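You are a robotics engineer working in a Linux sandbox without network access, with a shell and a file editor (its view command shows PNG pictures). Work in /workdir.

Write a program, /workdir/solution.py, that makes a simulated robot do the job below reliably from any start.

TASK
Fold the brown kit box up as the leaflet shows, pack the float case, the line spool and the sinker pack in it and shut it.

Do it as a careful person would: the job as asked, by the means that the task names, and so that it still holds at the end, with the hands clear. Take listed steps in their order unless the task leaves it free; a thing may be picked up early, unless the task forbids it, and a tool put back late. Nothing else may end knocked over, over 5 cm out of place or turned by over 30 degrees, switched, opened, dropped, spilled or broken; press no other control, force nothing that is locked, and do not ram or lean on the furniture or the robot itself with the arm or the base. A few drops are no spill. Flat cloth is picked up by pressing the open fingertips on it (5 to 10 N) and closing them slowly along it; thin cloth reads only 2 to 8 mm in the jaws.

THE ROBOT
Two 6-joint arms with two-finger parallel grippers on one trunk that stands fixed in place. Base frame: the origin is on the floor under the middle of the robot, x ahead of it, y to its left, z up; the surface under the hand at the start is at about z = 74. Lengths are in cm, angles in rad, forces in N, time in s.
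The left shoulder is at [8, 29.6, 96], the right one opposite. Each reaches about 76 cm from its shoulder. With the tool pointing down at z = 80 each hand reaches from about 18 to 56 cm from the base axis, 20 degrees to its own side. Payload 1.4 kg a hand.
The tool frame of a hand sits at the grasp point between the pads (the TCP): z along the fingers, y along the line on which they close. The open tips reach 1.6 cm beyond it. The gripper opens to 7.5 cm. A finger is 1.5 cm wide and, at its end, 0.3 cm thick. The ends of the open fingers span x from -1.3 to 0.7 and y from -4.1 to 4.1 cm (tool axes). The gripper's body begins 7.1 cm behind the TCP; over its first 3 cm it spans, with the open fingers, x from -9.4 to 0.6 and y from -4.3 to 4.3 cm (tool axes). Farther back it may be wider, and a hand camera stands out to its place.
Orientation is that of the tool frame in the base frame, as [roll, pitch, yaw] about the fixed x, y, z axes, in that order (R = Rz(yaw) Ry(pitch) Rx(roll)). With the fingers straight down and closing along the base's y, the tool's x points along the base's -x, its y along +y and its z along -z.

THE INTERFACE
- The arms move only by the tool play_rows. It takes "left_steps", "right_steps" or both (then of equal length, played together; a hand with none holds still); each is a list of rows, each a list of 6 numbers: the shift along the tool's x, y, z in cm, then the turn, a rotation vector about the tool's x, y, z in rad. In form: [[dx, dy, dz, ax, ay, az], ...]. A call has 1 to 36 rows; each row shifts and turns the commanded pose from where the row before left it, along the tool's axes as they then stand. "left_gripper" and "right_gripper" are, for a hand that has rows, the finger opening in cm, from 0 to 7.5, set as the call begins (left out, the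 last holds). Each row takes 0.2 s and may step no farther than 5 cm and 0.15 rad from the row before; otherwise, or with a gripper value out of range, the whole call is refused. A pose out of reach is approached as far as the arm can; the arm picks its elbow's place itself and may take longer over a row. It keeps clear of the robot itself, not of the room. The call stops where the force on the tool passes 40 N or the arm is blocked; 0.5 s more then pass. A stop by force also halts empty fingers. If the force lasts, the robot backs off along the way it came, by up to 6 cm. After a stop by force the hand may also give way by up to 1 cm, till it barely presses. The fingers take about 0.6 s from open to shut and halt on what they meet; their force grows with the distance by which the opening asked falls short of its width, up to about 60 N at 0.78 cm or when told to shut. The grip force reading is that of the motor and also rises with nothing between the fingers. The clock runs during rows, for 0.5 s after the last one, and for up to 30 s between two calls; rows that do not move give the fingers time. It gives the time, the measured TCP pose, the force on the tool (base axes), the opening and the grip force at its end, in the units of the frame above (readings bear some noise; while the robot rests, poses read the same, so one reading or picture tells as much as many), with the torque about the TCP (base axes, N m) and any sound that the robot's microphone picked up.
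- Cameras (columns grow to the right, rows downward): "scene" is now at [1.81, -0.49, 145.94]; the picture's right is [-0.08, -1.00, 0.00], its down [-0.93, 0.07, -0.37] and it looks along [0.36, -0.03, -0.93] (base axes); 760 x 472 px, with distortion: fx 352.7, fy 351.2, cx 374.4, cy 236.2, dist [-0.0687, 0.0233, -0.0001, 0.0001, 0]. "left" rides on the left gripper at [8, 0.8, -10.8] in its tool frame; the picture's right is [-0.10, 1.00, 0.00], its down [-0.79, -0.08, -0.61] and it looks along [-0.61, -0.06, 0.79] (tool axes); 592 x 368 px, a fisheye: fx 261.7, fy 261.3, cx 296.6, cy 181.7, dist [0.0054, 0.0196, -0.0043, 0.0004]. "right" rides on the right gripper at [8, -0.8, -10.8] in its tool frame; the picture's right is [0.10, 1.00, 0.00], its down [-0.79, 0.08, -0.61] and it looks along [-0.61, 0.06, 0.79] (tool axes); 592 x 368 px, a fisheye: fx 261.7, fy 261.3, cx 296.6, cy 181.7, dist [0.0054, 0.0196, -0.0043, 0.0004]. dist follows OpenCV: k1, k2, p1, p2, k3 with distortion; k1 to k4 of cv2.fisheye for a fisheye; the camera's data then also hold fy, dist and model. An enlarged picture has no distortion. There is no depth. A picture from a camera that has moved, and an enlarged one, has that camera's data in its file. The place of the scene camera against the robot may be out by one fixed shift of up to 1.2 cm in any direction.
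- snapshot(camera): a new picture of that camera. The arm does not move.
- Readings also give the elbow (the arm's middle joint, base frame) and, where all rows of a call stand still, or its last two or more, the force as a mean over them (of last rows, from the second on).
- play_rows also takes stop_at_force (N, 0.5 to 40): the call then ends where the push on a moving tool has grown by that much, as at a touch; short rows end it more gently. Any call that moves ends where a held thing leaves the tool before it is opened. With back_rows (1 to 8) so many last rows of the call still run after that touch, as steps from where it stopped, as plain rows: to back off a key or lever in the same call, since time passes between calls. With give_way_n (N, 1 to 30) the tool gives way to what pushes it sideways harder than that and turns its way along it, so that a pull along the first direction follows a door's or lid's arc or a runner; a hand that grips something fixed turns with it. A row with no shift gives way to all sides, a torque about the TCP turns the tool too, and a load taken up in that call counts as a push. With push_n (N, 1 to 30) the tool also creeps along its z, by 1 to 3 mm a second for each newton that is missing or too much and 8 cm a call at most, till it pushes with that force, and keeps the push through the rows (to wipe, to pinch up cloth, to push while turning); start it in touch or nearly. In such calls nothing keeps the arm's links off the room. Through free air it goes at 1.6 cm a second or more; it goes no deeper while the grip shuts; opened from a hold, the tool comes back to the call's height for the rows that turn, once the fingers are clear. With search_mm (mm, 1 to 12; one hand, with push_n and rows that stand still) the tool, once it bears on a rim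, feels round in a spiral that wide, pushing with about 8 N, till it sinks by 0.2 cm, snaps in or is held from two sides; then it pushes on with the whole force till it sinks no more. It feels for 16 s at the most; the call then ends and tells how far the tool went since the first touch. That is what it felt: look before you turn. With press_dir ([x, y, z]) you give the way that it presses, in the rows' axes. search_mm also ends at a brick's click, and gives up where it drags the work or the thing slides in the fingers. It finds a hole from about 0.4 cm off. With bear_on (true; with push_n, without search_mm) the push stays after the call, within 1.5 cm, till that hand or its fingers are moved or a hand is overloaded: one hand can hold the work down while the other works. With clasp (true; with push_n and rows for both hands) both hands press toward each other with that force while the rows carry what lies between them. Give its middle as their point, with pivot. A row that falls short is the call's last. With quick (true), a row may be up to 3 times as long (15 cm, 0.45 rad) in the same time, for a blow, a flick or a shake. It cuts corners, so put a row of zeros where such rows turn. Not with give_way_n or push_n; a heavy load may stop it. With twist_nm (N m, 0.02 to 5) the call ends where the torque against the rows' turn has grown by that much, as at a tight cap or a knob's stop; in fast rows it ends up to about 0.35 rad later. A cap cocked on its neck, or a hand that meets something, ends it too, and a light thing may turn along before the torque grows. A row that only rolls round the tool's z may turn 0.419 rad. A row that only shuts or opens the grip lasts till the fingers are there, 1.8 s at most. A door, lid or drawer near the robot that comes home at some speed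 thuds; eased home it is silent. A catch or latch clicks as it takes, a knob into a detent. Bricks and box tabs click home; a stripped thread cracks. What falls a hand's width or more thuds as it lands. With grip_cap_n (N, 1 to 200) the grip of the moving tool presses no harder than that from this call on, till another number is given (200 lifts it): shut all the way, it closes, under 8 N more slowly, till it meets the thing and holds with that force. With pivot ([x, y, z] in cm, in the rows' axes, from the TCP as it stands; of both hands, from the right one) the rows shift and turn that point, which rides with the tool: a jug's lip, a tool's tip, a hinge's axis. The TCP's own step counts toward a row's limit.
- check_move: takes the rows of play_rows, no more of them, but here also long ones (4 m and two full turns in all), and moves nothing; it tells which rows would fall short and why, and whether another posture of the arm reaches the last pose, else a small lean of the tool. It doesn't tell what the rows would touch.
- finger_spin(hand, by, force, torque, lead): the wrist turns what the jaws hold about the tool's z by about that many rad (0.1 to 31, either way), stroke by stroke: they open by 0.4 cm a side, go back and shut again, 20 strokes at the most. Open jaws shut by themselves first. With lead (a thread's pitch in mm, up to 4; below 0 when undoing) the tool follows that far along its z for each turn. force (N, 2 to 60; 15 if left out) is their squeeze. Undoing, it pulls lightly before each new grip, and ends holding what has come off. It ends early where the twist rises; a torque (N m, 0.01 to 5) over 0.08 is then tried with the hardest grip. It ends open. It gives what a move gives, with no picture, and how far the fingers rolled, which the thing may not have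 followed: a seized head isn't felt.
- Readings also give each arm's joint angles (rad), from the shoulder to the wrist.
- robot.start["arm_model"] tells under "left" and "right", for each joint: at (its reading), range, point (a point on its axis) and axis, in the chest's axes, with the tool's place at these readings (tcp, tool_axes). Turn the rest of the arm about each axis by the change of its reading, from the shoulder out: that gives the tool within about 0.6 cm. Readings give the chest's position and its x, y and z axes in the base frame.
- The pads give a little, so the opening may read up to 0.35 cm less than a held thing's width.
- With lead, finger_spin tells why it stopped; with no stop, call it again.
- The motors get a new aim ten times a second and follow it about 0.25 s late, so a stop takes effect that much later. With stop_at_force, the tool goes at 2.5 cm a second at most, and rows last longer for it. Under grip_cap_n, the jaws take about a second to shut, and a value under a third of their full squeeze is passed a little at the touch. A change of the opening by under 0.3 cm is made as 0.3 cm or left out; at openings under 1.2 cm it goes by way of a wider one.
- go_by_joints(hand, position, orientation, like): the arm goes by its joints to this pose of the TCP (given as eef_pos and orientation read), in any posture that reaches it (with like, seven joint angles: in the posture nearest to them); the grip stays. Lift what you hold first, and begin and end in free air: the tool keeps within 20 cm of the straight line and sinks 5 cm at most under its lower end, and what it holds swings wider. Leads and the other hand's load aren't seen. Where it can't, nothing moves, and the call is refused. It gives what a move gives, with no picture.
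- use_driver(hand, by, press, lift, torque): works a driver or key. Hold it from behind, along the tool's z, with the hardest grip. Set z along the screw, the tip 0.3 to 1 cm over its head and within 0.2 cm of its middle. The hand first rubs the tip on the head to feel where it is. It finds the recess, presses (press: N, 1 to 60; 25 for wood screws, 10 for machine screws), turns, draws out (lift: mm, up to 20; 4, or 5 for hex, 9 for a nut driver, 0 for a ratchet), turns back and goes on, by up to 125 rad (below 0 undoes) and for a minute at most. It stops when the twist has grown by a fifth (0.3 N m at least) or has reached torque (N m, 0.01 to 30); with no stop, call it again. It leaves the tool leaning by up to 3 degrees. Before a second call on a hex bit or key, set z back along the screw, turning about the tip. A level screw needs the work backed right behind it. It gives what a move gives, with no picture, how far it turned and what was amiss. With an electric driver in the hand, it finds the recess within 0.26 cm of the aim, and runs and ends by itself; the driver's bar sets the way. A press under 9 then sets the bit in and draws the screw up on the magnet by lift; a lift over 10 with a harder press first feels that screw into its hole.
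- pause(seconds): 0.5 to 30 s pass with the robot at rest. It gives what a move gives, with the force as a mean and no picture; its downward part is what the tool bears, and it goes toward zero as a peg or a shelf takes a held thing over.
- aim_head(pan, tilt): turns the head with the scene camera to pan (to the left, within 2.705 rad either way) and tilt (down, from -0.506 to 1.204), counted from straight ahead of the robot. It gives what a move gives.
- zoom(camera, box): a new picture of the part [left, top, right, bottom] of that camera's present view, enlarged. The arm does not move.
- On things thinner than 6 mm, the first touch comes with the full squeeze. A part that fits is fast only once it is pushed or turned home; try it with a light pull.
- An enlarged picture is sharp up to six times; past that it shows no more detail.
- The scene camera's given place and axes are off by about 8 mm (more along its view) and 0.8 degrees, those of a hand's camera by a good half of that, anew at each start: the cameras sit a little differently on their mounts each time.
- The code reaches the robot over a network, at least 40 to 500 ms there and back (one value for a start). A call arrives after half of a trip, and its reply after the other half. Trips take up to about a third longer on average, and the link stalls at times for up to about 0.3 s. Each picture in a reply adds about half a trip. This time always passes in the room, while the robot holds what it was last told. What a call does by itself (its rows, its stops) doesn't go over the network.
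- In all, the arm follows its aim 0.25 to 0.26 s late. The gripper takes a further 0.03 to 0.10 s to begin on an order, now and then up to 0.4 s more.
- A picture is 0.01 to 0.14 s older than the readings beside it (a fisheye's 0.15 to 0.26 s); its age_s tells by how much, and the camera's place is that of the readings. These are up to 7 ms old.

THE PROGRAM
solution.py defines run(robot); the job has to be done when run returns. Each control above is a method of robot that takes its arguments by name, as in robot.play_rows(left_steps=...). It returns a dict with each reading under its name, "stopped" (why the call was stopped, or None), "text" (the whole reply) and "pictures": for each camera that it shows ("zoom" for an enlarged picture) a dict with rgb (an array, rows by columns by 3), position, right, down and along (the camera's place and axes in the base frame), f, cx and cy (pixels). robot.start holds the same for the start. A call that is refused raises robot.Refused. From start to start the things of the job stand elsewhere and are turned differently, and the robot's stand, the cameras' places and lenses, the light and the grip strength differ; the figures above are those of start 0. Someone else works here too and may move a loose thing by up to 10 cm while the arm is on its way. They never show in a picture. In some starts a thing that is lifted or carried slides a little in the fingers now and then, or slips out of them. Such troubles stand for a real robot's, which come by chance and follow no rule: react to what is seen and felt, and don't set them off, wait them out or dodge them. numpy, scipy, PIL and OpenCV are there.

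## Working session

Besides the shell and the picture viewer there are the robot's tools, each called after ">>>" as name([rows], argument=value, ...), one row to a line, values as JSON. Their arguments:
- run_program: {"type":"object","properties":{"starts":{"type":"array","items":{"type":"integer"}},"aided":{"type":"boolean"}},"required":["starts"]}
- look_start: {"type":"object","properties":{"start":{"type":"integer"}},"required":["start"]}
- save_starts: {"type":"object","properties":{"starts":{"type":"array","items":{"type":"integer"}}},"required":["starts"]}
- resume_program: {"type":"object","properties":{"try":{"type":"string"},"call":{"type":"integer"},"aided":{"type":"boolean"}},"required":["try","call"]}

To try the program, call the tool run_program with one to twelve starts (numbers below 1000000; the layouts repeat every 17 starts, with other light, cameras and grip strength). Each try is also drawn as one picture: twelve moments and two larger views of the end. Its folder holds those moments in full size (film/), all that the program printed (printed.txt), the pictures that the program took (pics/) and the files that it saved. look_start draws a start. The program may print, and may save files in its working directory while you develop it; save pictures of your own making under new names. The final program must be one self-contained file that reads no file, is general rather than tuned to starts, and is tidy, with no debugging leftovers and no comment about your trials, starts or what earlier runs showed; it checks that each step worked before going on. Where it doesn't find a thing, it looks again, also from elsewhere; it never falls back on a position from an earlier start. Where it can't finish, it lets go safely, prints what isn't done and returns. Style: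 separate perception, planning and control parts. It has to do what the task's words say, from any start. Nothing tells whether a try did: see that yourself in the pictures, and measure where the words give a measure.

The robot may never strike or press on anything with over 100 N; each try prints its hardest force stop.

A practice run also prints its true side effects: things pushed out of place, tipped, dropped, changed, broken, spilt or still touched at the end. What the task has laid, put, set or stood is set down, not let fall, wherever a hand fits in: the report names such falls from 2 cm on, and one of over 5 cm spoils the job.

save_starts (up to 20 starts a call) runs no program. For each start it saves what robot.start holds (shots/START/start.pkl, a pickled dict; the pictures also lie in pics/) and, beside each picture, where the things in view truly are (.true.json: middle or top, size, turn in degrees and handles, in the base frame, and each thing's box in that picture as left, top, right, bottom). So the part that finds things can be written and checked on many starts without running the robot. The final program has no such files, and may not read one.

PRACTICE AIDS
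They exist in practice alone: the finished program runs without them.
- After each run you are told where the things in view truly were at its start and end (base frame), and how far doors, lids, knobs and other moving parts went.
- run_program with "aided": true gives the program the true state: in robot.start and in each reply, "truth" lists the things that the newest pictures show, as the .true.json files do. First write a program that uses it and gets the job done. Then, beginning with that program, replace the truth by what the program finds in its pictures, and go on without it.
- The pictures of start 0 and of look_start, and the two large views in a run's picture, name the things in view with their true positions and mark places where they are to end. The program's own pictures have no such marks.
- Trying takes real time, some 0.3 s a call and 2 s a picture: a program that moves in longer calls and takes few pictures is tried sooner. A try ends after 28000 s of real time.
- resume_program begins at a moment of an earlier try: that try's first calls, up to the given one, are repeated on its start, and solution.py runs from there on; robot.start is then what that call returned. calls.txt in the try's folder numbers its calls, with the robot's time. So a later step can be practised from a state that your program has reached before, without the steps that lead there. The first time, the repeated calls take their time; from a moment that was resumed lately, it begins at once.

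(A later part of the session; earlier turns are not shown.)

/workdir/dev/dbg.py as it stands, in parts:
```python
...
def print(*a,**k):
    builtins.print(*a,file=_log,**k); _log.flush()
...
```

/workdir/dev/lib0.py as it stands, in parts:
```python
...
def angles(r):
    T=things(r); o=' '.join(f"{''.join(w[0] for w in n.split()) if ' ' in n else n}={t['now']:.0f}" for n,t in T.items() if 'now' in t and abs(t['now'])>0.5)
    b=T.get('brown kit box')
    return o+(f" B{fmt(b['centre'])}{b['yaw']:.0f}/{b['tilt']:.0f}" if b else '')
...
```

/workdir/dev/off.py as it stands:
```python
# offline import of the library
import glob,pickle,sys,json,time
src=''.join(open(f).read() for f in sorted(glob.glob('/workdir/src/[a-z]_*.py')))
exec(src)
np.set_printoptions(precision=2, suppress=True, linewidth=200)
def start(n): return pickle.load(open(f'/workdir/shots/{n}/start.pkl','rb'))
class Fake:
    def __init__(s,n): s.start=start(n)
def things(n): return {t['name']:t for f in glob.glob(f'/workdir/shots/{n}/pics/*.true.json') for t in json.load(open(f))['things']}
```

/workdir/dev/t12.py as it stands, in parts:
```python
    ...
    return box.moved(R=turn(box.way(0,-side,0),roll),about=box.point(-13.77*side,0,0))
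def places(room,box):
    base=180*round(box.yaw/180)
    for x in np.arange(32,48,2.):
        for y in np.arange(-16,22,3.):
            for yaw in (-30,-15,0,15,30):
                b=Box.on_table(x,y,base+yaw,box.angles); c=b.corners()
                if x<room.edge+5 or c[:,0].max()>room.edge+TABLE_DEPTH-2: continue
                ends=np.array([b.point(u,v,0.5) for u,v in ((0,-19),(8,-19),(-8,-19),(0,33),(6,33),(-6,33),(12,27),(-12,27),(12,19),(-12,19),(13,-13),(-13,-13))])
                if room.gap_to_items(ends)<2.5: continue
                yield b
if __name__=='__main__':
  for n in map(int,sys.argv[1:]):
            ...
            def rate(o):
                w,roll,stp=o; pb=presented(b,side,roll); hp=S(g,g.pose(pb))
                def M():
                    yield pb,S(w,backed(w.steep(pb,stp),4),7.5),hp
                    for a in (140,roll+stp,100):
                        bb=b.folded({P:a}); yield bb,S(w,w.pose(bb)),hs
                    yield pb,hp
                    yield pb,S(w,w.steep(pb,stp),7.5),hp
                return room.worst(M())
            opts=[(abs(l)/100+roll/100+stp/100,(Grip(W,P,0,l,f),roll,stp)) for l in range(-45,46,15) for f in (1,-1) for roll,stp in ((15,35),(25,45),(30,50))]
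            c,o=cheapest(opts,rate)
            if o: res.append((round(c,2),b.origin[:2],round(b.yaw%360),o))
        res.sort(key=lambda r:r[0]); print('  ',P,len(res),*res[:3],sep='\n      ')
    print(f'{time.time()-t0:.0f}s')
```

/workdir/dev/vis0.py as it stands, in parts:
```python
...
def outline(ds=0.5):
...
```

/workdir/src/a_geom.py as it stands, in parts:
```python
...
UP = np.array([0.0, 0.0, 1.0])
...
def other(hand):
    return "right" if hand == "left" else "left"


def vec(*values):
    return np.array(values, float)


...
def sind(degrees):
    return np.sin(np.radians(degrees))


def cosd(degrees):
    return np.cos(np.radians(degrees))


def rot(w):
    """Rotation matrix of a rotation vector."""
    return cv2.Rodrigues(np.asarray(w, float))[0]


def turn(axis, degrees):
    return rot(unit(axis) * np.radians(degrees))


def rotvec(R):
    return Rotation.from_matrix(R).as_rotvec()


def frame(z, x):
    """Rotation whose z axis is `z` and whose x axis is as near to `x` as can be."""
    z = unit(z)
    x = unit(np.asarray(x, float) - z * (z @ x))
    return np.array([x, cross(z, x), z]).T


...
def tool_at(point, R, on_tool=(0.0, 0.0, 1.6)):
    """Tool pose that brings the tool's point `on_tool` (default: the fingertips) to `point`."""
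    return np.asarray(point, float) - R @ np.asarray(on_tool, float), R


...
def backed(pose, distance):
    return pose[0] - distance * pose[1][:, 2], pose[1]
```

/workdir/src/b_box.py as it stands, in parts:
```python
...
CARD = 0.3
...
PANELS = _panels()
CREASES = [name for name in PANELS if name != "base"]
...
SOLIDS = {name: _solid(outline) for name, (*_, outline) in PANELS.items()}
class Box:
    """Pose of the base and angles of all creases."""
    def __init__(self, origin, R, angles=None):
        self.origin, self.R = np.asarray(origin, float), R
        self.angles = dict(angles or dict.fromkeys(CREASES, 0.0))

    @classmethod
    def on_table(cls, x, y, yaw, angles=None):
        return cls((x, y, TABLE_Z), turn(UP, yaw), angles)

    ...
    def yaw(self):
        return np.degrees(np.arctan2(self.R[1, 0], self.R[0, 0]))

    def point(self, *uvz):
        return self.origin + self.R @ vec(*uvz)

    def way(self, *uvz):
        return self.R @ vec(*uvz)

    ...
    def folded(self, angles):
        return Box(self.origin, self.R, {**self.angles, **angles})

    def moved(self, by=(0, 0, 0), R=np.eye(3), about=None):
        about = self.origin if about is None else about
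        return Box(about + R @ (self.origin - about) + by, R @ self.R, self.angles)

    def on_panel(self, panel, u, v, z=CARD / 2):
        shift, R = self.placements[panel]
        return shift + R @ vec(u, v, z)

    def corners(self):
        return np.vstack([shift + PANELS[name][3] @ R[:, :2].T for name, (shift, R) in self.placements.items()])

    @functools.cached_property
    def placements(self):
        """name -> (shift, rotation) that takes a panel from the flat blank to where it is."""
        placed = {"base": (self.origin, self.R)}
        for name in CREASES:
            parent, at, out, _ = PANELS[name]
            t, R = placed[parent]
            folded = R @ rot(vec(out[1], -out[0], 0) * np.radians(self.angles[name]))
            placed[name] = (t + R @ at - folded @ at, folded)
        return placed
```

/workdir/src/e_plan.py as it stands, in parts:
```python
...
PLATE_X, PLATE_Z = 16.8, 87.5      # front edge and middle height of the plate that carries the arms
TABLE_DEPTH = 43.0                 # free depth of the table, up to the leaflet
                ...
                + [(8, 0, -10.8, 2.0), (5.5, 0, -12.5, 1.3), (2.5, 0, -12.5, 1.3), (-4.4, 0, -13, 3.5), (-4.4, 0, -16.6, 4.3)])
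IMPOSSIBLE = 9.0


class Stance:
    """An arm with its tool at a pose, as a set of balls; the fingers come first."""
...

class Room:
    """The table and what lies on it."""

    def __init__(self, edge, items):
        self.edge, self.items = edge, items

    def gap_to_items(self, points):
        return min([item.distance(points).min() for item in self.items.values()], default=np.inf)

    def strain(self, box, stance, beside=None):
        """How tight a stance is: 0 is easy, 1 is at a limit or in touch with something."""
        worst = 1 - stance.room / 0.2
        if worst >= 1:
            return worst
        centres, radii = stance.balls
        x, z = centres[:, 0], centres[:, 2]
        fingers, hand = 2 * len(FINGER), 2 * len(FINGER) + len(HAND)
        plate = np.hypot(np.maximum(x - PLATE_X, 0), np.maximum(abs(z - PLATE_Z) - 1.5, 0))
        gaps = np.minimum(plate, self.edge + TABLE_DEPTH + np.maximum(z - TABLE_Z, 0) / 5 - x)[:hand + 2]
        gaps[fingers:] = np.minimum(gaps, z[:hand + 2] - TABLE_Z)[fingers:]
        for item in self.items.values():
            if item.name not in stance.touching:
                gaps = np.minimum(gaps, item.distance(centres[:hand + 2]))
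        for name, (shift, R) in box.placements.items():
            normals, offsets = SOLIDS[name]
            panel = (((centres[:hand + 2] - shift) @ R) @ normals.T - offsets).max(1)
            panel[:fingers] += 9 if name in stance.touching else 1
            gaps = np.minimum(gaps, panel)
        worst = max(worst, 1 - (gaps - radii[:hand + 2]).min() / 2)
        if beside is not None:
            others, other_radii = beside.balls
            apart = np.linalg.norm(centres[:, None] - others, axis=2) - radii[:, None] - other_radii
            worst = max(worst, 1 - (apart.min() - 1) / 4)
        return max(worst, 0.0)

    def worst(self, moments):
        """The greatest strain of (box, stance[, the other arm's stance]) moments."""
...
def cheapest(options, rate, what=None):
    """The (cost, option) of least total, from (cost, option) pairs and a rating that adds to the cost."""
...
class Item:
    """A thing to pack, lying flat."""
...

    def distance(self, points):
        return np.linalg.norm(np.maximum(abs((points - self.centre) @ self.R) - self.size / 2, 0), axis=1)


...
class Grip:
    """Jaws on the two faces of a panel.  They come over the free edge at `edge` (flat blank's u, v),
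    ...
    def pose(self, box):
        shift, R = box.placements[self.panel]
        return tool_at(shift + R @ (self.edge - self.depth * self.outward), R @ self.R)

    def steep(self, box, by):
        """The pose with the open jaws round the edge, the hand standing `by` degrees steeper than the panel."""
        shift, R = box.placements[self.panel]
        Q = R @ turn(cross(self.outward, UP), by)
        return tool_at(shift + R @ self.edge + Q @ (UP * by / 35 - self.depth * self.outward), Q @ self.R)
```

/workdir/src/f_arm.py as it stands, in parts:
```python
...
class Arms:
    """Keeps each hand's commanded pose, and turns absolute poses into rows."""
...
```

```bash
cd /workdir; python3 - <<'EOF'
s=open('src/e_plan.py').read()
s=s.replace('''    def gap_to_items(self, points):
        return min([item.distance(points).min() for item in self.items.values()], default=np.inf)
''','''    def crowding(self, box):
        """How near the box comes to the items, the leaflet and the table's edge: 0 is clear, 1 is in touch."""
        gap = min(box.distance(item.outline()).min() for item in self.items.values())
        return max(0.0, 1 - gap / 3, 1 - (self.edge + TABLE_DEPTH - box.corners()[:, 0].max()) / 3,
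                   1 - (box.origin[0] - self.edge - 3) / 5)
''')
s=s.replace('''        for name, (shift, R) in box.placements.items():
            normals, offsets = SOLIDS[name]
            panel = (((centres[:hand + 2] - shift) @ R) @ normals.T - offsets).max(1)
            panel[:fingers] += 9 if name in stance.touching else 1
            gaps = np.minimum(gaps, panel)
''','''        gaps = np.minimum(gaps, np.r_[box.distance(centres[:fingers], stance.touching) + 1,
                                      box.distance(centres[fingers:hand + 2])])
''')
s=s.replace('''    def distance(self, points):
        return np.linalg''','''    def outline(self):
        grid = np.array(list(itertools.product(np.linspace(-0.5, 0.5, 5), (-0.5, 0.5), (-0.5, 0.5))))
        return self.centre + (grid * self.size) @ self.R.T

    def distance(self, points):
        return np.linalg''')
open('src/e_plan.py','w').write(s)
s=open('src/b_box.py').read()
s=s.replace('''    @functools.cached_property
''','''    def distance(self, points, without=()):
        """Roughly how far each point is from the nearest panel."""
        return np.min([((points - shift) @ (R @ SOLIDS[name][0].T) - SOLIDS[name][1]).max(1)
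                       for name, (shift, R) in self.placements.items() if name not in without], 0)

    @functools.cached_property
''')
open('src/b_box.py','w').write(s)
s=open('dev/t12.py').read()
a=s.index('def places'); b=s.index("if __name__")
s=s[:a]+'''def sunk(box,side,roll):
    return box.moved(R=turn(box.way(0,side,0),roll),about=box.point(8.65*side,0,0))
def places(room,box):
    base=180*round(box.yaw/180)
    for x in np.arange(34,48,2.):
        for y in np.arange(-16,22,3.):
            for yaw in (-15,0,15):
                b=Box.on_table(x,y,base+yaw,box.angles)
                if room.crowding(b)<0.7: yield b
'''+s[b:]
s=s.replace("w,roll,stp=o;","w,roll,stp,rho=o;").replace('''                    for a in (140,roll+stp,100):
''','''                    bb=sunk(b,side,rho).folded({P:142}); yield bb,S(w,w.pose(bb)),S(g,g.pose(bb))
                    yield bb,S(g,g.pose(bb))
                    for a in (90,):
''').replace("(abs(l)/100+roll/100+stp/100,(Grip(W,P,0,l,f),roll,stp)) for l in range(-45,46,15)","(abs(l)/100+roll/100+stp/100+rho/100,(Grip(W,P,l/-10,l,f),roll,stp,rho)) for rho in (0,20,35) for l in range(-30,31,15)")
s=s.replace("res.append((round(c,2),b.origin[:2],round(b.yaw%360),o))","res.append((round(float(c+room.crowding(b)),2),b.origin[:2].tolist(),round(b.yaw%360),o))").replace("print('  ',P,len(res),*res[:3],sep='\\n      ')","print('  ',P,len(res),res[:1],res[len(res)//3:][:1])")
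open('dev/t12.py','w').write(s)
EOF
python3 dev/t12.py 3 4 14 1 15 16
```

```text
3 handle right flap along 0 lean 0 facing 1 45 0.00 144
   side+ 16 [(1.48, [42.0, -1.0], 165, (left side+ along -3.0 lean 30 facing 1, 15, 35, 20))] [(1.69, [40.0, -1.0], 180, (left side+ along -0.0 lean 0 facing 1, 15, 35, 35))]
   side- 33 [(1.05, [34.0, -4.0], 195, (left side- along 3.0 lean -30 facing -1, 25, 45, 0))] [(1.3, [34.0, 2.0], 195, (left side- along 1.5 lean -15 facing -1, 30, 50, 0))]
11s
4 handle right flap along 0 lean 15 facing 1 45 0.19 71
   side+ 33 [(0.85, [44.0, 2.0], 180, (left side+ along -0.0 lean 0 facing 1, 15, 35, 35))] [(1.45, [42.0, 8.0], 180, (left side+ along -0.0 lean 0 facing 1, 25, 45, 35))]
   side- 10 [(1.5, [42.0, 5.0], 195, (left side- along 3.0 lean -30 facing -1, 30, 50, 0))] [(1.94, [44.0, 5.0], 180, (left side- along 3.0 lean -30 facing 1, 30, 50, 0))]
7s
14 handle right wing- along 0 lean 30 facing 1 45 0.68 109
   side+ 0 [] []
   side- 7 [(1.23, [34.0, 14.0], 165, (left side- along 1.5 lean -15 facing 1, 30, 50, 0))] [(1.45, [34.0, 11.0], 165, (left side- along 1.5 lean -15 facing 1, 30, 50, 0))]
2s
1 handle right flap along 0 lean 0 facing 1 45 0.00 159
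   side+ 40 [(1.06, [44.0, 11.0], 165, (left side+ along -1.5 lean 15 facing -1, 15, 35, 20))] [(1.54, [40.0, 11.0], 180, (left side+ along -0.0 lean 0 facing 1, 15, 35, 20))]
   side- 65 [(1.05, [38.0, 5.0], 195, (left side- along 3.0 lean -30 facing -1, 25, 45, 0))] [(1.38, [38.0, -4.0], 195, (left side- along 3.0 lean -30 facing -1, 30, 50, 0))]
16s
15 handle left flap along 0 lean -15 facing -1 45 0.19 148
   side+ 38 [(0.95, [34.0, -10.0], 345, (right side+ along -1.5 lean 15 facing 1, 30, 50, 0))] [(1.1, [38.0, 2.0], 345, (right side+ along -3.0 lean 30 facing 1, 30, 50, 0))]
   side- 61 [(0.85, [44.0, -7.0], 0, (right side- along -0.0 lean 0 facing -1, 15, 35, 35))] [(1.11, [38.0, 2.0], 0, (right side- along 1.5 lean -15 facing -1, 25, 45, 20))]
12s
16 handle right wing+ along 0 lean 0 facing 1 45 0.30 166
   side+ 25 [(1.19, [42.0, 5.0], 195, (left side+ along -3.0 lean 30 facing 1, 15, 35, 0))] [(1.41, [38.0, 8.0], 195, (left side+ along -3.0 lean 30 facing 1, 25, 45, 0))]
   side- 0 [] []
4s
```

```bash
cd /workdir; python3 - <<'EOF'
s=open('src/b_box.py').read()
a=s.index('    def on_panel'); 
s=s[:a]+'''    def place(self, name):
        """The shift and rotation that take a panel from the flat blank to where it is."""
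        if name not in self.placed:
            parent, at, out, _ = PANELS[name]
            shift, R = self.place(parent)
            folded = R @ rot(vec(out[1], -out[0], 0) * np.radians(self.angles[name]))
            self.placed[name] = (shift + R @ at - folded @ at, folded)
        return self.placed[name]

    @property
    def placements(self):
        return {name: self.place(name) for name in PANELS}

    def on_panel(self, panel, u, v, z=CARD / 2):
        shift, R = self.place(panel)
        return shift + R @ vec(u, v, z)

    def corners(self):
        return np.vstack([shift + PANELS[name][3] @ R[:, :2].T for name, (shift, R) in self.placements.items()])

    def distance(self, points, without=()):
        """Roughly how far each point is from the nearest panel."""
        return np.min([((points - shift) @ (R @ SOLIDS[name][0].T) - SOLIDS[name][1]).max(1)
                       for name, (shift, R) in self.placements.items() if name not in without], 0)

    def carried(self, before, after):
        """This box after the rigid motion that takes the base of `before` to that of `after`."""
        return self.moved(after.origin - before.origin, after.R @ before.R.T, before.origin)

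    def toward(self, goal, share):
        R = rot(rotvec(goal.R @ self.R.T) * share) @ self.R
        return Box(self.origin + (goal.origin - self.origin) * share, R,
                   {name: a + (goal.angles[name] - a) * share for name, a in self.angles.items()})

    def levelled(self):
        return Box.on_table(*self.origin[:2], self.yaw, self.angles)

    def rolled(self, side, degrees, u):
        """Turned about the line along v at `u`, so that the given side goes up."""
        return self.moved(R=turn(self.way(0, -side, 0), degrees), about=self.point(u, 0, 0))
'''
s=s.replace('''        self.angles = dict(angles or dict.fromkeys(CREASES, 0.0))
''','''        self.angles = dict(angles or dict.fromkeys(CREASES, 0.0))
        self.placed = {"base": (self.origin, R)}
''').replace('''np.degrees(np.arctan2(self.R[1, 0], self.R[0, 0]))''','''np.degrees(np.arctan2(self.R[1, 0] - self.R[0, 1], self.R[0, 0] + self.R[1, 1]))''')
open('src/b_box.py','w').write(s)

s=open('src/e_plan.py').read()
s=s.replace("box.placements[self.panel]","box.place(self.panel)")
s=s.replace('''        return max(0.0, 1 - gap / 3, 1 - (self.edge + TABLE_DEPTH - box.corners()[:, 0].max()) / 3,
                   1 - (box.origin[0] - self.edge - 3) / 5)''','''        x, _, z = box.corners().T
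        plate = np.maximum(x - PLATE_X, PLATE_Z - 2 - z).min()
        return max(0.0, 1 - min(gap, plate, self.edge + TABLE_DEPTH - x.max()) / 3, 1 - (box.origin[0] - self.edge - 3) / 5)''')
s=s.replace('''class Room:
    """The table and what lies on it."""

    def __init__(self, edge, items):
        self.edge, self.items = edge, items
''','''class Room:
    """The table, what lies on it, and the arms above it."""

    def __init__(self, kinematics, edge, items):
        self.kinematics, self.edge, self.items = kinematics, edge, items

    def stance(self, hand, pose, opening=0.3, *touching):
        return Stance(self.kinematics[hand], pose, opening, touching)

    def holding(self, grip, box):
        return self.stance(grip.hand, grip.pose(box), 0.3, grip.panel)

    def reaching(self, grip, box, steep, back=0.0):
        return self.stance(grip.hand, backed(grip.steep(box, steep), back), grip.opening(steep), grip.panel)
''')
s=s.replace('''    def steep(self, box, by):''','''    @staticmethod
    def opening(steep):
        return 7.5 if steep > 10 else 4.0

    def steep(self, box, by):''')
s+='''

def orientations(leans=(-40, -20, 0, 20, 40), rolls=range(0, 360, 45)):
    """(cost, rotation) pairs of a hand that points more or less down."""
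    for ahead, left, roll in itertools.product(leans, leans, rolls):
        down = -vec(np.tan(np.radians(ahead)), np.tan(np.radians(left)), 1)
        yield np.hypot(ahead, left) / 80, frame(down, vec(cosd(roll), sind(roll), 0))


class Lifter:
    """The outer finger's pad against the flap's cut edge, to raise the lid by friction."""

    OPENING, TOP = 3.0, 28

    def __init__(self, hand, lean, facing):
        self.hand, self.lean, self.facing = hand, lean, facing
        self.on_tool = vec(0.05 + 0.5 * np.clip(lean * facing / 4, -1, 1), -facing * self.OPENING / 2, 1.6)

    def __repr__(self):
        return f"{self.hand} lifter lean {self.lean} facing {self.facing}"

    @staticmethod
    def bent(box, angle):
        return box.folded({"back": angle, "lid": 0.9 * angle, "flap": 0.25 * angle})

    def pose(self, box, angle, beyond=0.0, height=0.0):
        across = box.way(1, 0, 0)
        R = turn(across, 1.3 * angle - 7) @ frame(box.way(-sind(self.lean), 0, -cosd(self.lean)), across * self.facing)
        return tool_at(self.bent(box, angle).on_panel("flap", 0, 33 + beyond, 0) + height * UP, R, self.on_tool)


# ======================================================================================
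# Planning: the steps
# ======================================================================================

def places(room, box, near, shifts=(-9, -6, -3, 0, 3, 6, 9, 12, -12), turns=(0, -15, 15)):
    """(cost, box) pairs of free places on the table round the place `near`."""
    for dx, dy, turned in itertools.product(shifts, shifts, turns):
        place = Box.on_table(near.origin[0] + dx, near.origin[1] + dy, near.yaw + turned, box.angles)
        crowding = room.crowding(place)
        if crowding < 0.8 or dx == dy == turned == 0:
            yield crowding + np.hypot(dx, dy) / 30 + abs(turned) / 100, place


def lid_hand(box):
    return "right" if box.way(0, 1, 0)[1] < 0 else "left"


def handle_options(hand):
    return [(abs(lean) / 50 + (45 - steep) / 60, (Grip(hand, "flap", 0, lean, facing), steep))
            for lean in (-30, -15, 0, 15, 30) for facing in (1, -1) for steep in (25, 35)]


def rate_taking(room, box, grip, steep):
    return room.worst((box, room.reaching(grip, box, steep, back)) for back in (4, 0))


def plan_lid_lift(room, box):
    """Where to slide the blank first, how to hold its base there, and how to lift its lid."""
    hand, found = lid_hand(box), {}

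    def rate_place(place):
        raised, rest = Lifter.bent(place, Lifter.TOP), place.folded({"back": 8, "lid": 6})
        crowding = max(room.crowding(Lifter.bent(place, angle)) for angle in (15, 22, Lifter.TOP))
        lifters = [(abs(lean) / 50, Lifter(hand, lean, facing)) for lean in (0, -10, 10, -20, 20, -30, 30) for facing in (1, -1)]
        cost, lifter = cheapest(lifters, lambda way: room.worst(
            (way.bent(place, angle), room.stance(hand, way.pose(place, angle, height=height), way.OPENING, "flap"))
            for angle, height in ((way.TOP, 0), (0, 5), (0, 0), (12, 0))))
        cost += cheapest(handle_options(hand), lambda option: rate_taking(room, rest, *option))[0]
        if cost >= IMPOSSIBLE or crowding > 0.85:
            return IMPOSSIBLE
        beside = room.stance(hand, lifter.pose(place, lifter.TOP), lifter.OPENING)
        pressing, R = cheapest(orientations(), lambda R: room.worst([
            (raised, room.stance(other(hand), tool_at(place.origin, R), 0, "base"), beside),
            (box, room.stance(other(hand), tool_at(box.origin, R), 0, "base")),
            (box, room.stance(other(hand), tool_at(box.origin + 5 * UP, R), 0))]))
        found[place] = R, lifter
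        return cost + pressing / 2

    options = [(cost + 0.4 * (np.linalg.norm(place.origin - box.origin) > 1), place)
               for cost, place in places(room, box, box, turns=(0,))]
    place = cheapest(options, rate_place, "lift the lid")[1]
    return (place, *found[place])


def plan_side_wall(room, box, handle, side):
    """Where the handle hand shows a side wall to the other hand, and how the two then fold it."""
    panel, hand = SIDE[side], other(handle.hand)
    middle = Box.on_table(max(39, room.edge + 8), box.origin[1], 180 * round(box.yaw / 180))

    @functools.cache
    def rolled(place, degrees):
        state = place.rolled(side, degrees, (-13.77 if degrees > 0 else 8.65) * side)
        holding = room.holding(handle, state)
        return state, holding, max(room.strain(state, holding), room.crowding(state) - 0.2)

    @functools.cache
    def rate_pinch(place, grip, up, steep):
        shown, holding, strain = rolled(place, up)
        return IMPOSSIBLE if strain > 0.85 else max(strain, room.worst(
            (shown, room.reaching(grip, shown, steep, back), holding) for back in (4, 0)))

    @functools.cache
    def rate_fold(place, grip, down):
        state, holding, strain = rolled(place, -down)
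        state = state.folded({panel: OVERFOLD})
        return IMPOSSIBLE if strain > 0.85 else max(strain, room.worst([(state, room.holding(grip, state), holding)]))

    def rate(option):
        place, grip, up, steep, down = option
        strain = rate_fold(place, grip, down)
        return strain if strain > 1 else max(strain, rate_pinch(place, grip, up, steep))

    grips = [Grip(hand, panel, -lean / 10, lean, facing) for lean in (-30, -15, 0, 15, 30) for facing in (1, -1)]
    options = [(cost + abs(grip.lean) / 100 + (up + down) / 120 + (steep - 35) / 50, (place, grip, up, steep, down))
               for cost, place in places(room, box, middle) for grip in grips
               for up, steep in ((15, 35), (15, 45), (30, 45), (45, 45)) for down in (0, 20, 40)]
    return cheapest(options, rate, "fold the " + panel)
'''
s=s.replace("IMPOSSIBLE = 9.0","IMPOSSIBLE = 9.0\nOVERFOLD = 144\nSIDE = {1: \"side+\", -1: \"side-\"}")
open('src/e_plan.py','w').write(s)
EOF
cat >> dev/off.py <<'EOF'
EDGE=[18,30,19,25,36,25,30,25,31,17,31,18,19,28,18,25,24]
def setup(n):
    T=things(n); b=T['brown kit box']; A=Arms(Fake(n))
    room=Room(A.kinematics,EDGE[n],{k:Item(k,*T[k]['centre'][:2],T[k]['yaw']) for k in Item.SIZES})
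    return A,room,Box.on_table(*b['centre'][:2],b['yaw'])
def bs(b): return f'({b.origin[0]:.0f},{b.origin[1]:.0f},{b.yaw%360:.0f})'
EOF
cat > dev/t12.py <<'EOF'
exec(open('/workdir/dev/off.py').read())
for n in map(int,sys.argv[1:]):
    A,room,box=setup(n); t0=time.time()
    try:
        place,R,lifter=plan_lid_lift(room,box)
        b=place.folded({'back':8,'lid':6})
        c,(g,st)=cheapest(handle_options(lifter.hand),lambda o: rate_taking(room,b,*o))
        o=f'{n} {bs(box)}->{bs(place)} {lifter} | {g.lean},{g.facing} st{st} {c:.1f} {time.time()-t0:.0f}s'
        b=b.folded({'flap':st})
        for side in (1,-1):
            c,(p,w,up,steep,down)=plan_side_wall(room,b,g,side); o+=f' | {c:.1f} {bs(p)} {w.lean},{w.facing} {up}/{steep}/{down}'
    except Trouble as e: o+=f' {n} '+str(e)
    print(o,f'{time.time()-t0:.0f}s',flush=True); o=''
EOF
(python3 dev/t12.py 0 1 2 3 4 5 6 7 8 > tmp/o1 2>&1 &  python3 dev/t12.py 9 10 11 12 13 14 15 16 > tmp/o2 2>&1; wait); cat tmp/o1 tmp/o2
```

```text
0 (32,10,207)->(32,10,207) right lifter lean 10 facing 1 | 15,1 st35 0.5 0s | 0.7 (39,10,195) 0,1 15/45/20 | 0.9 (39,10,195) -15,-1 45/45/0 2s
1 (51,1,150)->(51,1,150) right lifter lean 30 facing 1 | 0,1 st35 0.2 1s | 1.0 (48,4,165) 0,1 15/35/40 | 1.0 (42,1,180) -30,-1 45/45/0 2s
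2 (40,15,195)->(40,15,195) right lifter lean 20 facing 1 | 0,1 st35 0.2 0s | 0.7 (45,18,180) 0,1 15/35/40 | 0.8 (42,15,180) -15,1 45/45/0 2s
3 (42,-0,169)->(42,-0,169) right lifter lean 10 facing 1 | 0,1 st35 0.2 0s | 1.1 (48,-0,165) 15,1 15/35/40 | 1.0 (42,-0,180) -30,-1 45/45/0 2s
4 (52,6,189)->(52,6,189) right lifter lean 30 facing 1 | 15,1 st35 0.5 0s | 0.6 (47,6,180) 0,1 15/35/40 | 1.3 (44,6,180) -15,1 45/45/0 2s
5 (45,-7,158)->(45,-7,158) right lifter lean 10 facing 1 | 0,1 st35 0.2 0s | 1.1 (48,-1,165) 15,1 15/35/40 | 1.3 (42,-1,180) -30,-1 45/45/0 2s
6 (50,7,155)->(47,4,155) right lifter lean 30 facing 1 | 0,1 st35 0.2 0s | 0.9 (42,10,180) 15,1 15/45/20 | 1.0 (42,4,180) -30,-1 45/45/0 2s
7 (44,4,194)->(44,4,194) right lifter lean 20 facing 1 | 15,1 st35 0.5 0s | 0.7 (45,4,180) 0,1 15/35/40 | 0.9 (39,4,195) -15,-1 45/45/0 1s
8 (51,12,192)->(39,6,192) right lifter lean 10 facing 1 | 0,1 st35 0.3 0s | 0.8 (42,9,180) 15,1 15/45/20 | 1.0 (42,6,180) -30,-1 45/45/0 2s
9 (33,15,162)->(42,12,162) right lifter lean 30 facing 1 | 0,1 st35 0.2 0s | 0.7 (42,12,180) 15,1 15/45/20 | 0.8 (42,12,180) -15,1 45/45/0 2s
10 (48,1,175)->(48,1,175) right lifter lean 20 facing 1 | 0,1 st35 0.2 0s | 1.1 (48,1,165) 15,1 15/35/40 | 1.0 (42,1,180) -30,-1 45/45/0 2s
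11 (35,5,185)->(35,5,185) right lifter lean 10 facing 1 | 0,1 st35 0.2 0s | 1.0 (42,5,180) 15,1 15/35/20 | 1.0 (36,5,195) -15,-1 45/45/0 1s
12 (35,-4,180)->(35,-4,180) right lifter lean 0 facing 1 | 0,1 st35 0.3 0s | 1.6 (42,-1,165) 15,-1 15/35/20 | 1.1 (33,-4,195) -15,-1 45/45/0 2s
13 (46,1,159)->(46,1,159) right lifter lean 20 facing 1 | 0,1 st35 0.2 1s | 1.0 (48,4,165) 0,1 15/35/40 | 1.1 (42,4,180) -30,-1 45/45/0 2s
 14 no way to lift the lid 0s
15 (45,-8,349)->(39,-5,349) left lifter lean -10 facing -1 | 0,-1 st35 0.2 0s | 1.0 (39,-5,345) 15,1 45/45/0 | 0.9 (48,-5,15) 0,-1 15/35/40 2s
16 (46,18,210)->(34,12,210) right lifter lean 10 facing 1 | 15,1 st35 0.5 0s | 0.6 (39,12,180) 0,1 30/45/20 | 0.9 (39,12,195) -15,-1 45/45/0 2s
```

```bash
cd /workdir; ls; ls src dev old; wc -l src/*.py dev/*.py; cat src/a_geom.py src/b_box.py
```

```text
dev
old
pics
runs
shots
solution.py
src
start0
tmp
dev:
b.sh
dbg.py
e1.py
e2.py
e3.py
e4.py
e5.py
e6.py
e7.py
e8.py
e9.py
kin0.py
last.sh
lib0.py
mont.py
off.py
start0.py
t1.py
t10.py
t11.py
t12.py
t2.py
t3.py
t4.py
t5.py
t6.py
t7.py
t8.py
t9.py
util.py
vis0.py
x1.py
x2.py
x3.py

old:
f_ops_straddle.py

src:
a_geom.py
b_box.py
c_vision.py
d_kin.py
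e_plan.py
f_arm.py
   85 src/a_geom.py
  123 src/b_box.py
  115 src/c_vision.py
   68 src/d_kin.py
  270 src/e_plan.py
   91 src/f_arm.py
   57 dev/dbg.py
   38 dev/e1.py
   23 dev/e2.py
   27 dev/e3.py
   30 dev/e4.py
   33 dev/e5.py
   12 dev/e6.py
   23 dev/e7.py
   33 dev/e8.py
   30 dev/e9.py
   28 dev/kin0.py
   79 dev/lib0.py
   11 dev/mont.py
   15 dev/off.py
    1 dev/start0.py
   20 dev/t1.py
   22 dev/t10.py
   11 dev/t11.py
   13 dev/t12.py
   18 dev/t2.py
   11 dev/t3.py
   15 dev/t4.py
    8 dev/t5.py
   14 dev/t6.py
    7 dev/t7.py
    6 dev/t8.py
   14 dev/t9.py
   26 dev/util.py
   53 dev/vis0.py
    7 dev/x1.py
   34 dev/x2.py
   22 dev/x3.py
 1493 total
import functools
import itertools

import cv2
import numpy as np
from scipy.ndimage import map_coordinates
from scipy.optimize import least_squares
from scipy.spatial.transform import Rotation

# ======================================================================================
# Geometry helpers.  A pose is a pair (position, rotation matrix); lengths are in cm.
# ======================================================================================

HANDS = ("left", "right")
UP = np.array([0.0, 0.0, 1.0])
TABLE_Z = 74.0


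class Trouble(Exception):
    """A step could not be done or did not have its effect."""


def other(hand):
    return "right" if hand == "left" else "left"


def vec(*values):
    return np.array(values, float)


def cross(a, b):
    return vec(a[1] * b[2] - a[2] * b[1], a[2] * b[0] - a[0] * b[2], a[0] * b[1] - a[1] * b[0])


def unit(v):
    return np.asarray(v, float) / np.linalg.norm(v)


def sind(degrees):
    return np.sin(np.radians(degrees))


def cosd(degrees):
    return np.cos(np.radians(degrees))


def rot(w):
    """Rotation matrix of a rotation vector."""
    return cv2.Rodrigues(np.asarray(w, float))[0]


def turn(axis, degrees):
    return rot(unit(axis) * np.radians(degrees))


def rotvec(R):
    return Rotation.from_matrix(R).as_rotvec()


def frame(z, x):
    """Rotation whose z axis is `z` and whose x axis is as near to `x` as can be."""
    z = unit(z)
    x = unit(np.asarray(x, float) - z * (z @ x))
    return np.array([x, cross(z, x), z]).T


def straight(a, b, step=3.0, angle=0.12, rows=1):
    """Evenly spaced poses from `a` (left out) to `b`."""
    w = rotvec(a[1].T @ b[1])
    n = max(rows, int(np.ceil(max(np.linalg.norm(b[0] - a[0]) / step, np.linalg.norm(w) / angle))))
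    return [(a[0] + (b[0] - a[0]) * i / n, a[1] @ rot(w * i / n)) for i in range(1, n + 1)]


def tool_at(point, R, on_tool=(0.0, 0.0, 1.6)):
    """Tool pose that brings the tool's point `on_tool` (default: the fingertips) to `point`."""
    return np.asarray(point, float) - R @ np.asarray(on_tool, float), R


def shifted(pose, by):
    return pose[0] + by, pose[1]


def backed(pose, distance):
    return pose[0] - distance * pose[1][:, 2], pose[1]


# ======================================================================================
# The kit box.  Its frame: origin on the table under the base's middle, v toward the lid,
# u across, z up.  Panels are given as they lie in the flat blank; angles are in degrees.
# ======================================================================================

CARD = 0.3


def _panels():
    """name -> (parent, a point of the crease, direction away from the crease, outline)."""
    def mirrored(half):
        return half + [(-u, v) for u, v in half[::-1]]

    table = {
        "base": (None, (0, 0), (0, 1), mirrored([(8.65, -8.15), (8.65, 8.15)])),
        "front": ("base", (0, -8.15), (0, -1), mirrored([(8.8, -13.25), (8.8, -8.15)])),
        "top": ("front", (0, -13.25), (0, -1), mirrored([(8.4, -13.93), (8.4, -13.25)])),
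        "inner": ("top", (0, -13.93), (0, -1), mirrored(
            [(3.05, -18.93), (3.15, -19.22), (6.4, -19.22), (6.5, -18.93), (8.1, -18.93), (8.4, -13.93)])),
        "back": ("base", (0, 8.15), (0, 1), mirrored([(8.65, 8.15), (8.65, 13.26)])),
        "lid": ("back", (0, 13.26), (0, 1), mirrored([(8.3, 13.26), (8.3, 28.55)])),
        "flap": ("lid", (0, 28.55), (0, 1), mirrored([(7.75, 28.55), (6.6, 33.0)])),
    }
    wall = [(8.65, -7.9), (13.77, -7.9), (13.77, 7.9), (8.65, 7.9)]
    ear = [(8.97, 7.82), (13.6, 7.82), (13.6, 11.8), (12.65, 13.8), (8.97, 13.8)]
    wing = [(8.2, 13.95), (9.3, 14.15), (10.2, 14.75), (11.4, 16.4), (12.55, 18.75), (12.55, 26.35), (8.2, 28.0)]
    for s, tag in ((1, "+"), (-1, "-")):
        table["side" + tag] = ("base", (8.65 * s, 0), (s, 0), [(s * u, v) for u, v in wall])
        table["wing" + tag] = ("lid", (8.2 * s, 22), (s, 0), [(s * u, v) for u, v in wing])
        for e, end in ((-1, "front"), (1, "back")):
            table[f"{end} ear{tag}"] = ("side" + tag, (11.3 * s, 7.82 * e), (0, e), [(s * u, e * v) for u, v in ear])
    return {name: (parent, vec(*at, CARD / 2), vec(*out, 0), np.array(outline, float))
            for name, (parent, at, out, outline) in table.items()}


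PANELS = _panels()
CREASES = [name for name in PANELS if name != "base"]


def _solid(outline):
    """A panel as half-spaces: its two faces first, then the sides of its convex hull."""
    hull = cv2.convexHull(outline.astype(np.float32))[:, 0].astype(float)
    side = np.roll(hull, -1, 0) - hull
    out = np.column_stack([side[:, 1], -side[:, 0], 0 * side[:, 0]]) / np.linalg.norm(side, axis=1)[:, None]
    return np.vstack([UP, -UP, out]), np.r_[CARD, 0, (out[:, :2] * hull).sum(1)]


SOLIDS = {name: _solid(outline) for name, (*_, outline) in PANELS.items()}


class Box:
    """Pose of the base and angles of all creases."""

    def __init__(self, origin, R, angles=None):
        self.origin, self.R = np.asarray(origin, float), R
        self.angles = dict(angles or dict.fromkeys(CREASES, 0.0))
        self.placed = {"base": (self.origin, R)}

    @classmethod
    def on_table(cls, x, y, yaw, angles=None):
        return cls((x, y, TABLE_Z), turn(UP, yaw), angles)

    @property
    def yaw(self):
        return np.degrees(np.arctan2(self.R[1, 0] - self.R[0, 1], self.R[0, 0] + self.R[1, 1]))

    def point(self, *uvz):
        return self.origin + self.R @ vec(*uvz)

    def way(self, *uvz):
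        return self.R @ vec(*uvz)

    def local(self, points):
        return (points - self.origin) @ self.R

    def folded(self, angles):
        return Box(self.origin, self.R, {**self.angles, **angles})

    def moved(self, by=(0, 0, 0), R=np.eye(3), about=None):
        about = self.origin if about is None else about
        return Box(about + R @ (self.origin - about) + by, R @ self.R, self.angles)

    def place(self, name):
        """The shift and rotation that take a panel from the flat blank to where it is."""
        if name not in self.placed:
            parent, at, out, _ = PANELS[name]
            shift, R = self.place(parent)
            folded = R @ rot(vec(out[1], -out[0], 0) * np.radians(self.angles[name]))
            self.placed[name] = (shift + R @ at - folded @ at, folded)
        return self.placed[name]

    @property
    def placements(self):
        return {name: self.place(name) for name in PANELS}

    def on_panel(self, panel, u, v, z=CARD / 2):
        shift, R = self.place(panel)
        return shift + R @ vec(u, v, z)

    def corners(self):
        return np.vstack([shift + PANELS[name][3] @ R[:, :2].T for name, (shift, R) in self.placements.items()])

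    def distance(self, points, without=()):
        """Roughly how far each point is from the nearest panel."""
        return np.min([((points - shift) @ (R @ SOLIDS[name][0].T) - SOLIDS[name][1]).max(1)
                       for name, (shift, R) in self.placements.items() if name not in without], 0)

    def carried(self, before, after):
        """This box after the rigid motion that takes the base of `before` to that of `after`."""
        return self.moved(after.origin - before.origin, after.R @ before.R.T, before.origin)

    def toward(self, goal, share):
        R = rot(rotvec(goal.R @ self.R.T) * share) @ self.R
        return Box(self.origin + (goal.origin - self.origin) * share, R,
                   {name: a + (goal.angles[name] - a) * share for name, a in self.angles.items()})

    def levelled(self):
        return Box.on_table(*self.origin[:2], self.yaw, self.angles)

    def rolled(self, side, degrees, u):
        """Turned about the line along v at `u`, so that the given side goes up."""
        return self.moved(R=turn(self.way(0, -side, 0), degrees), about=self.point(u, 0, 0))
```

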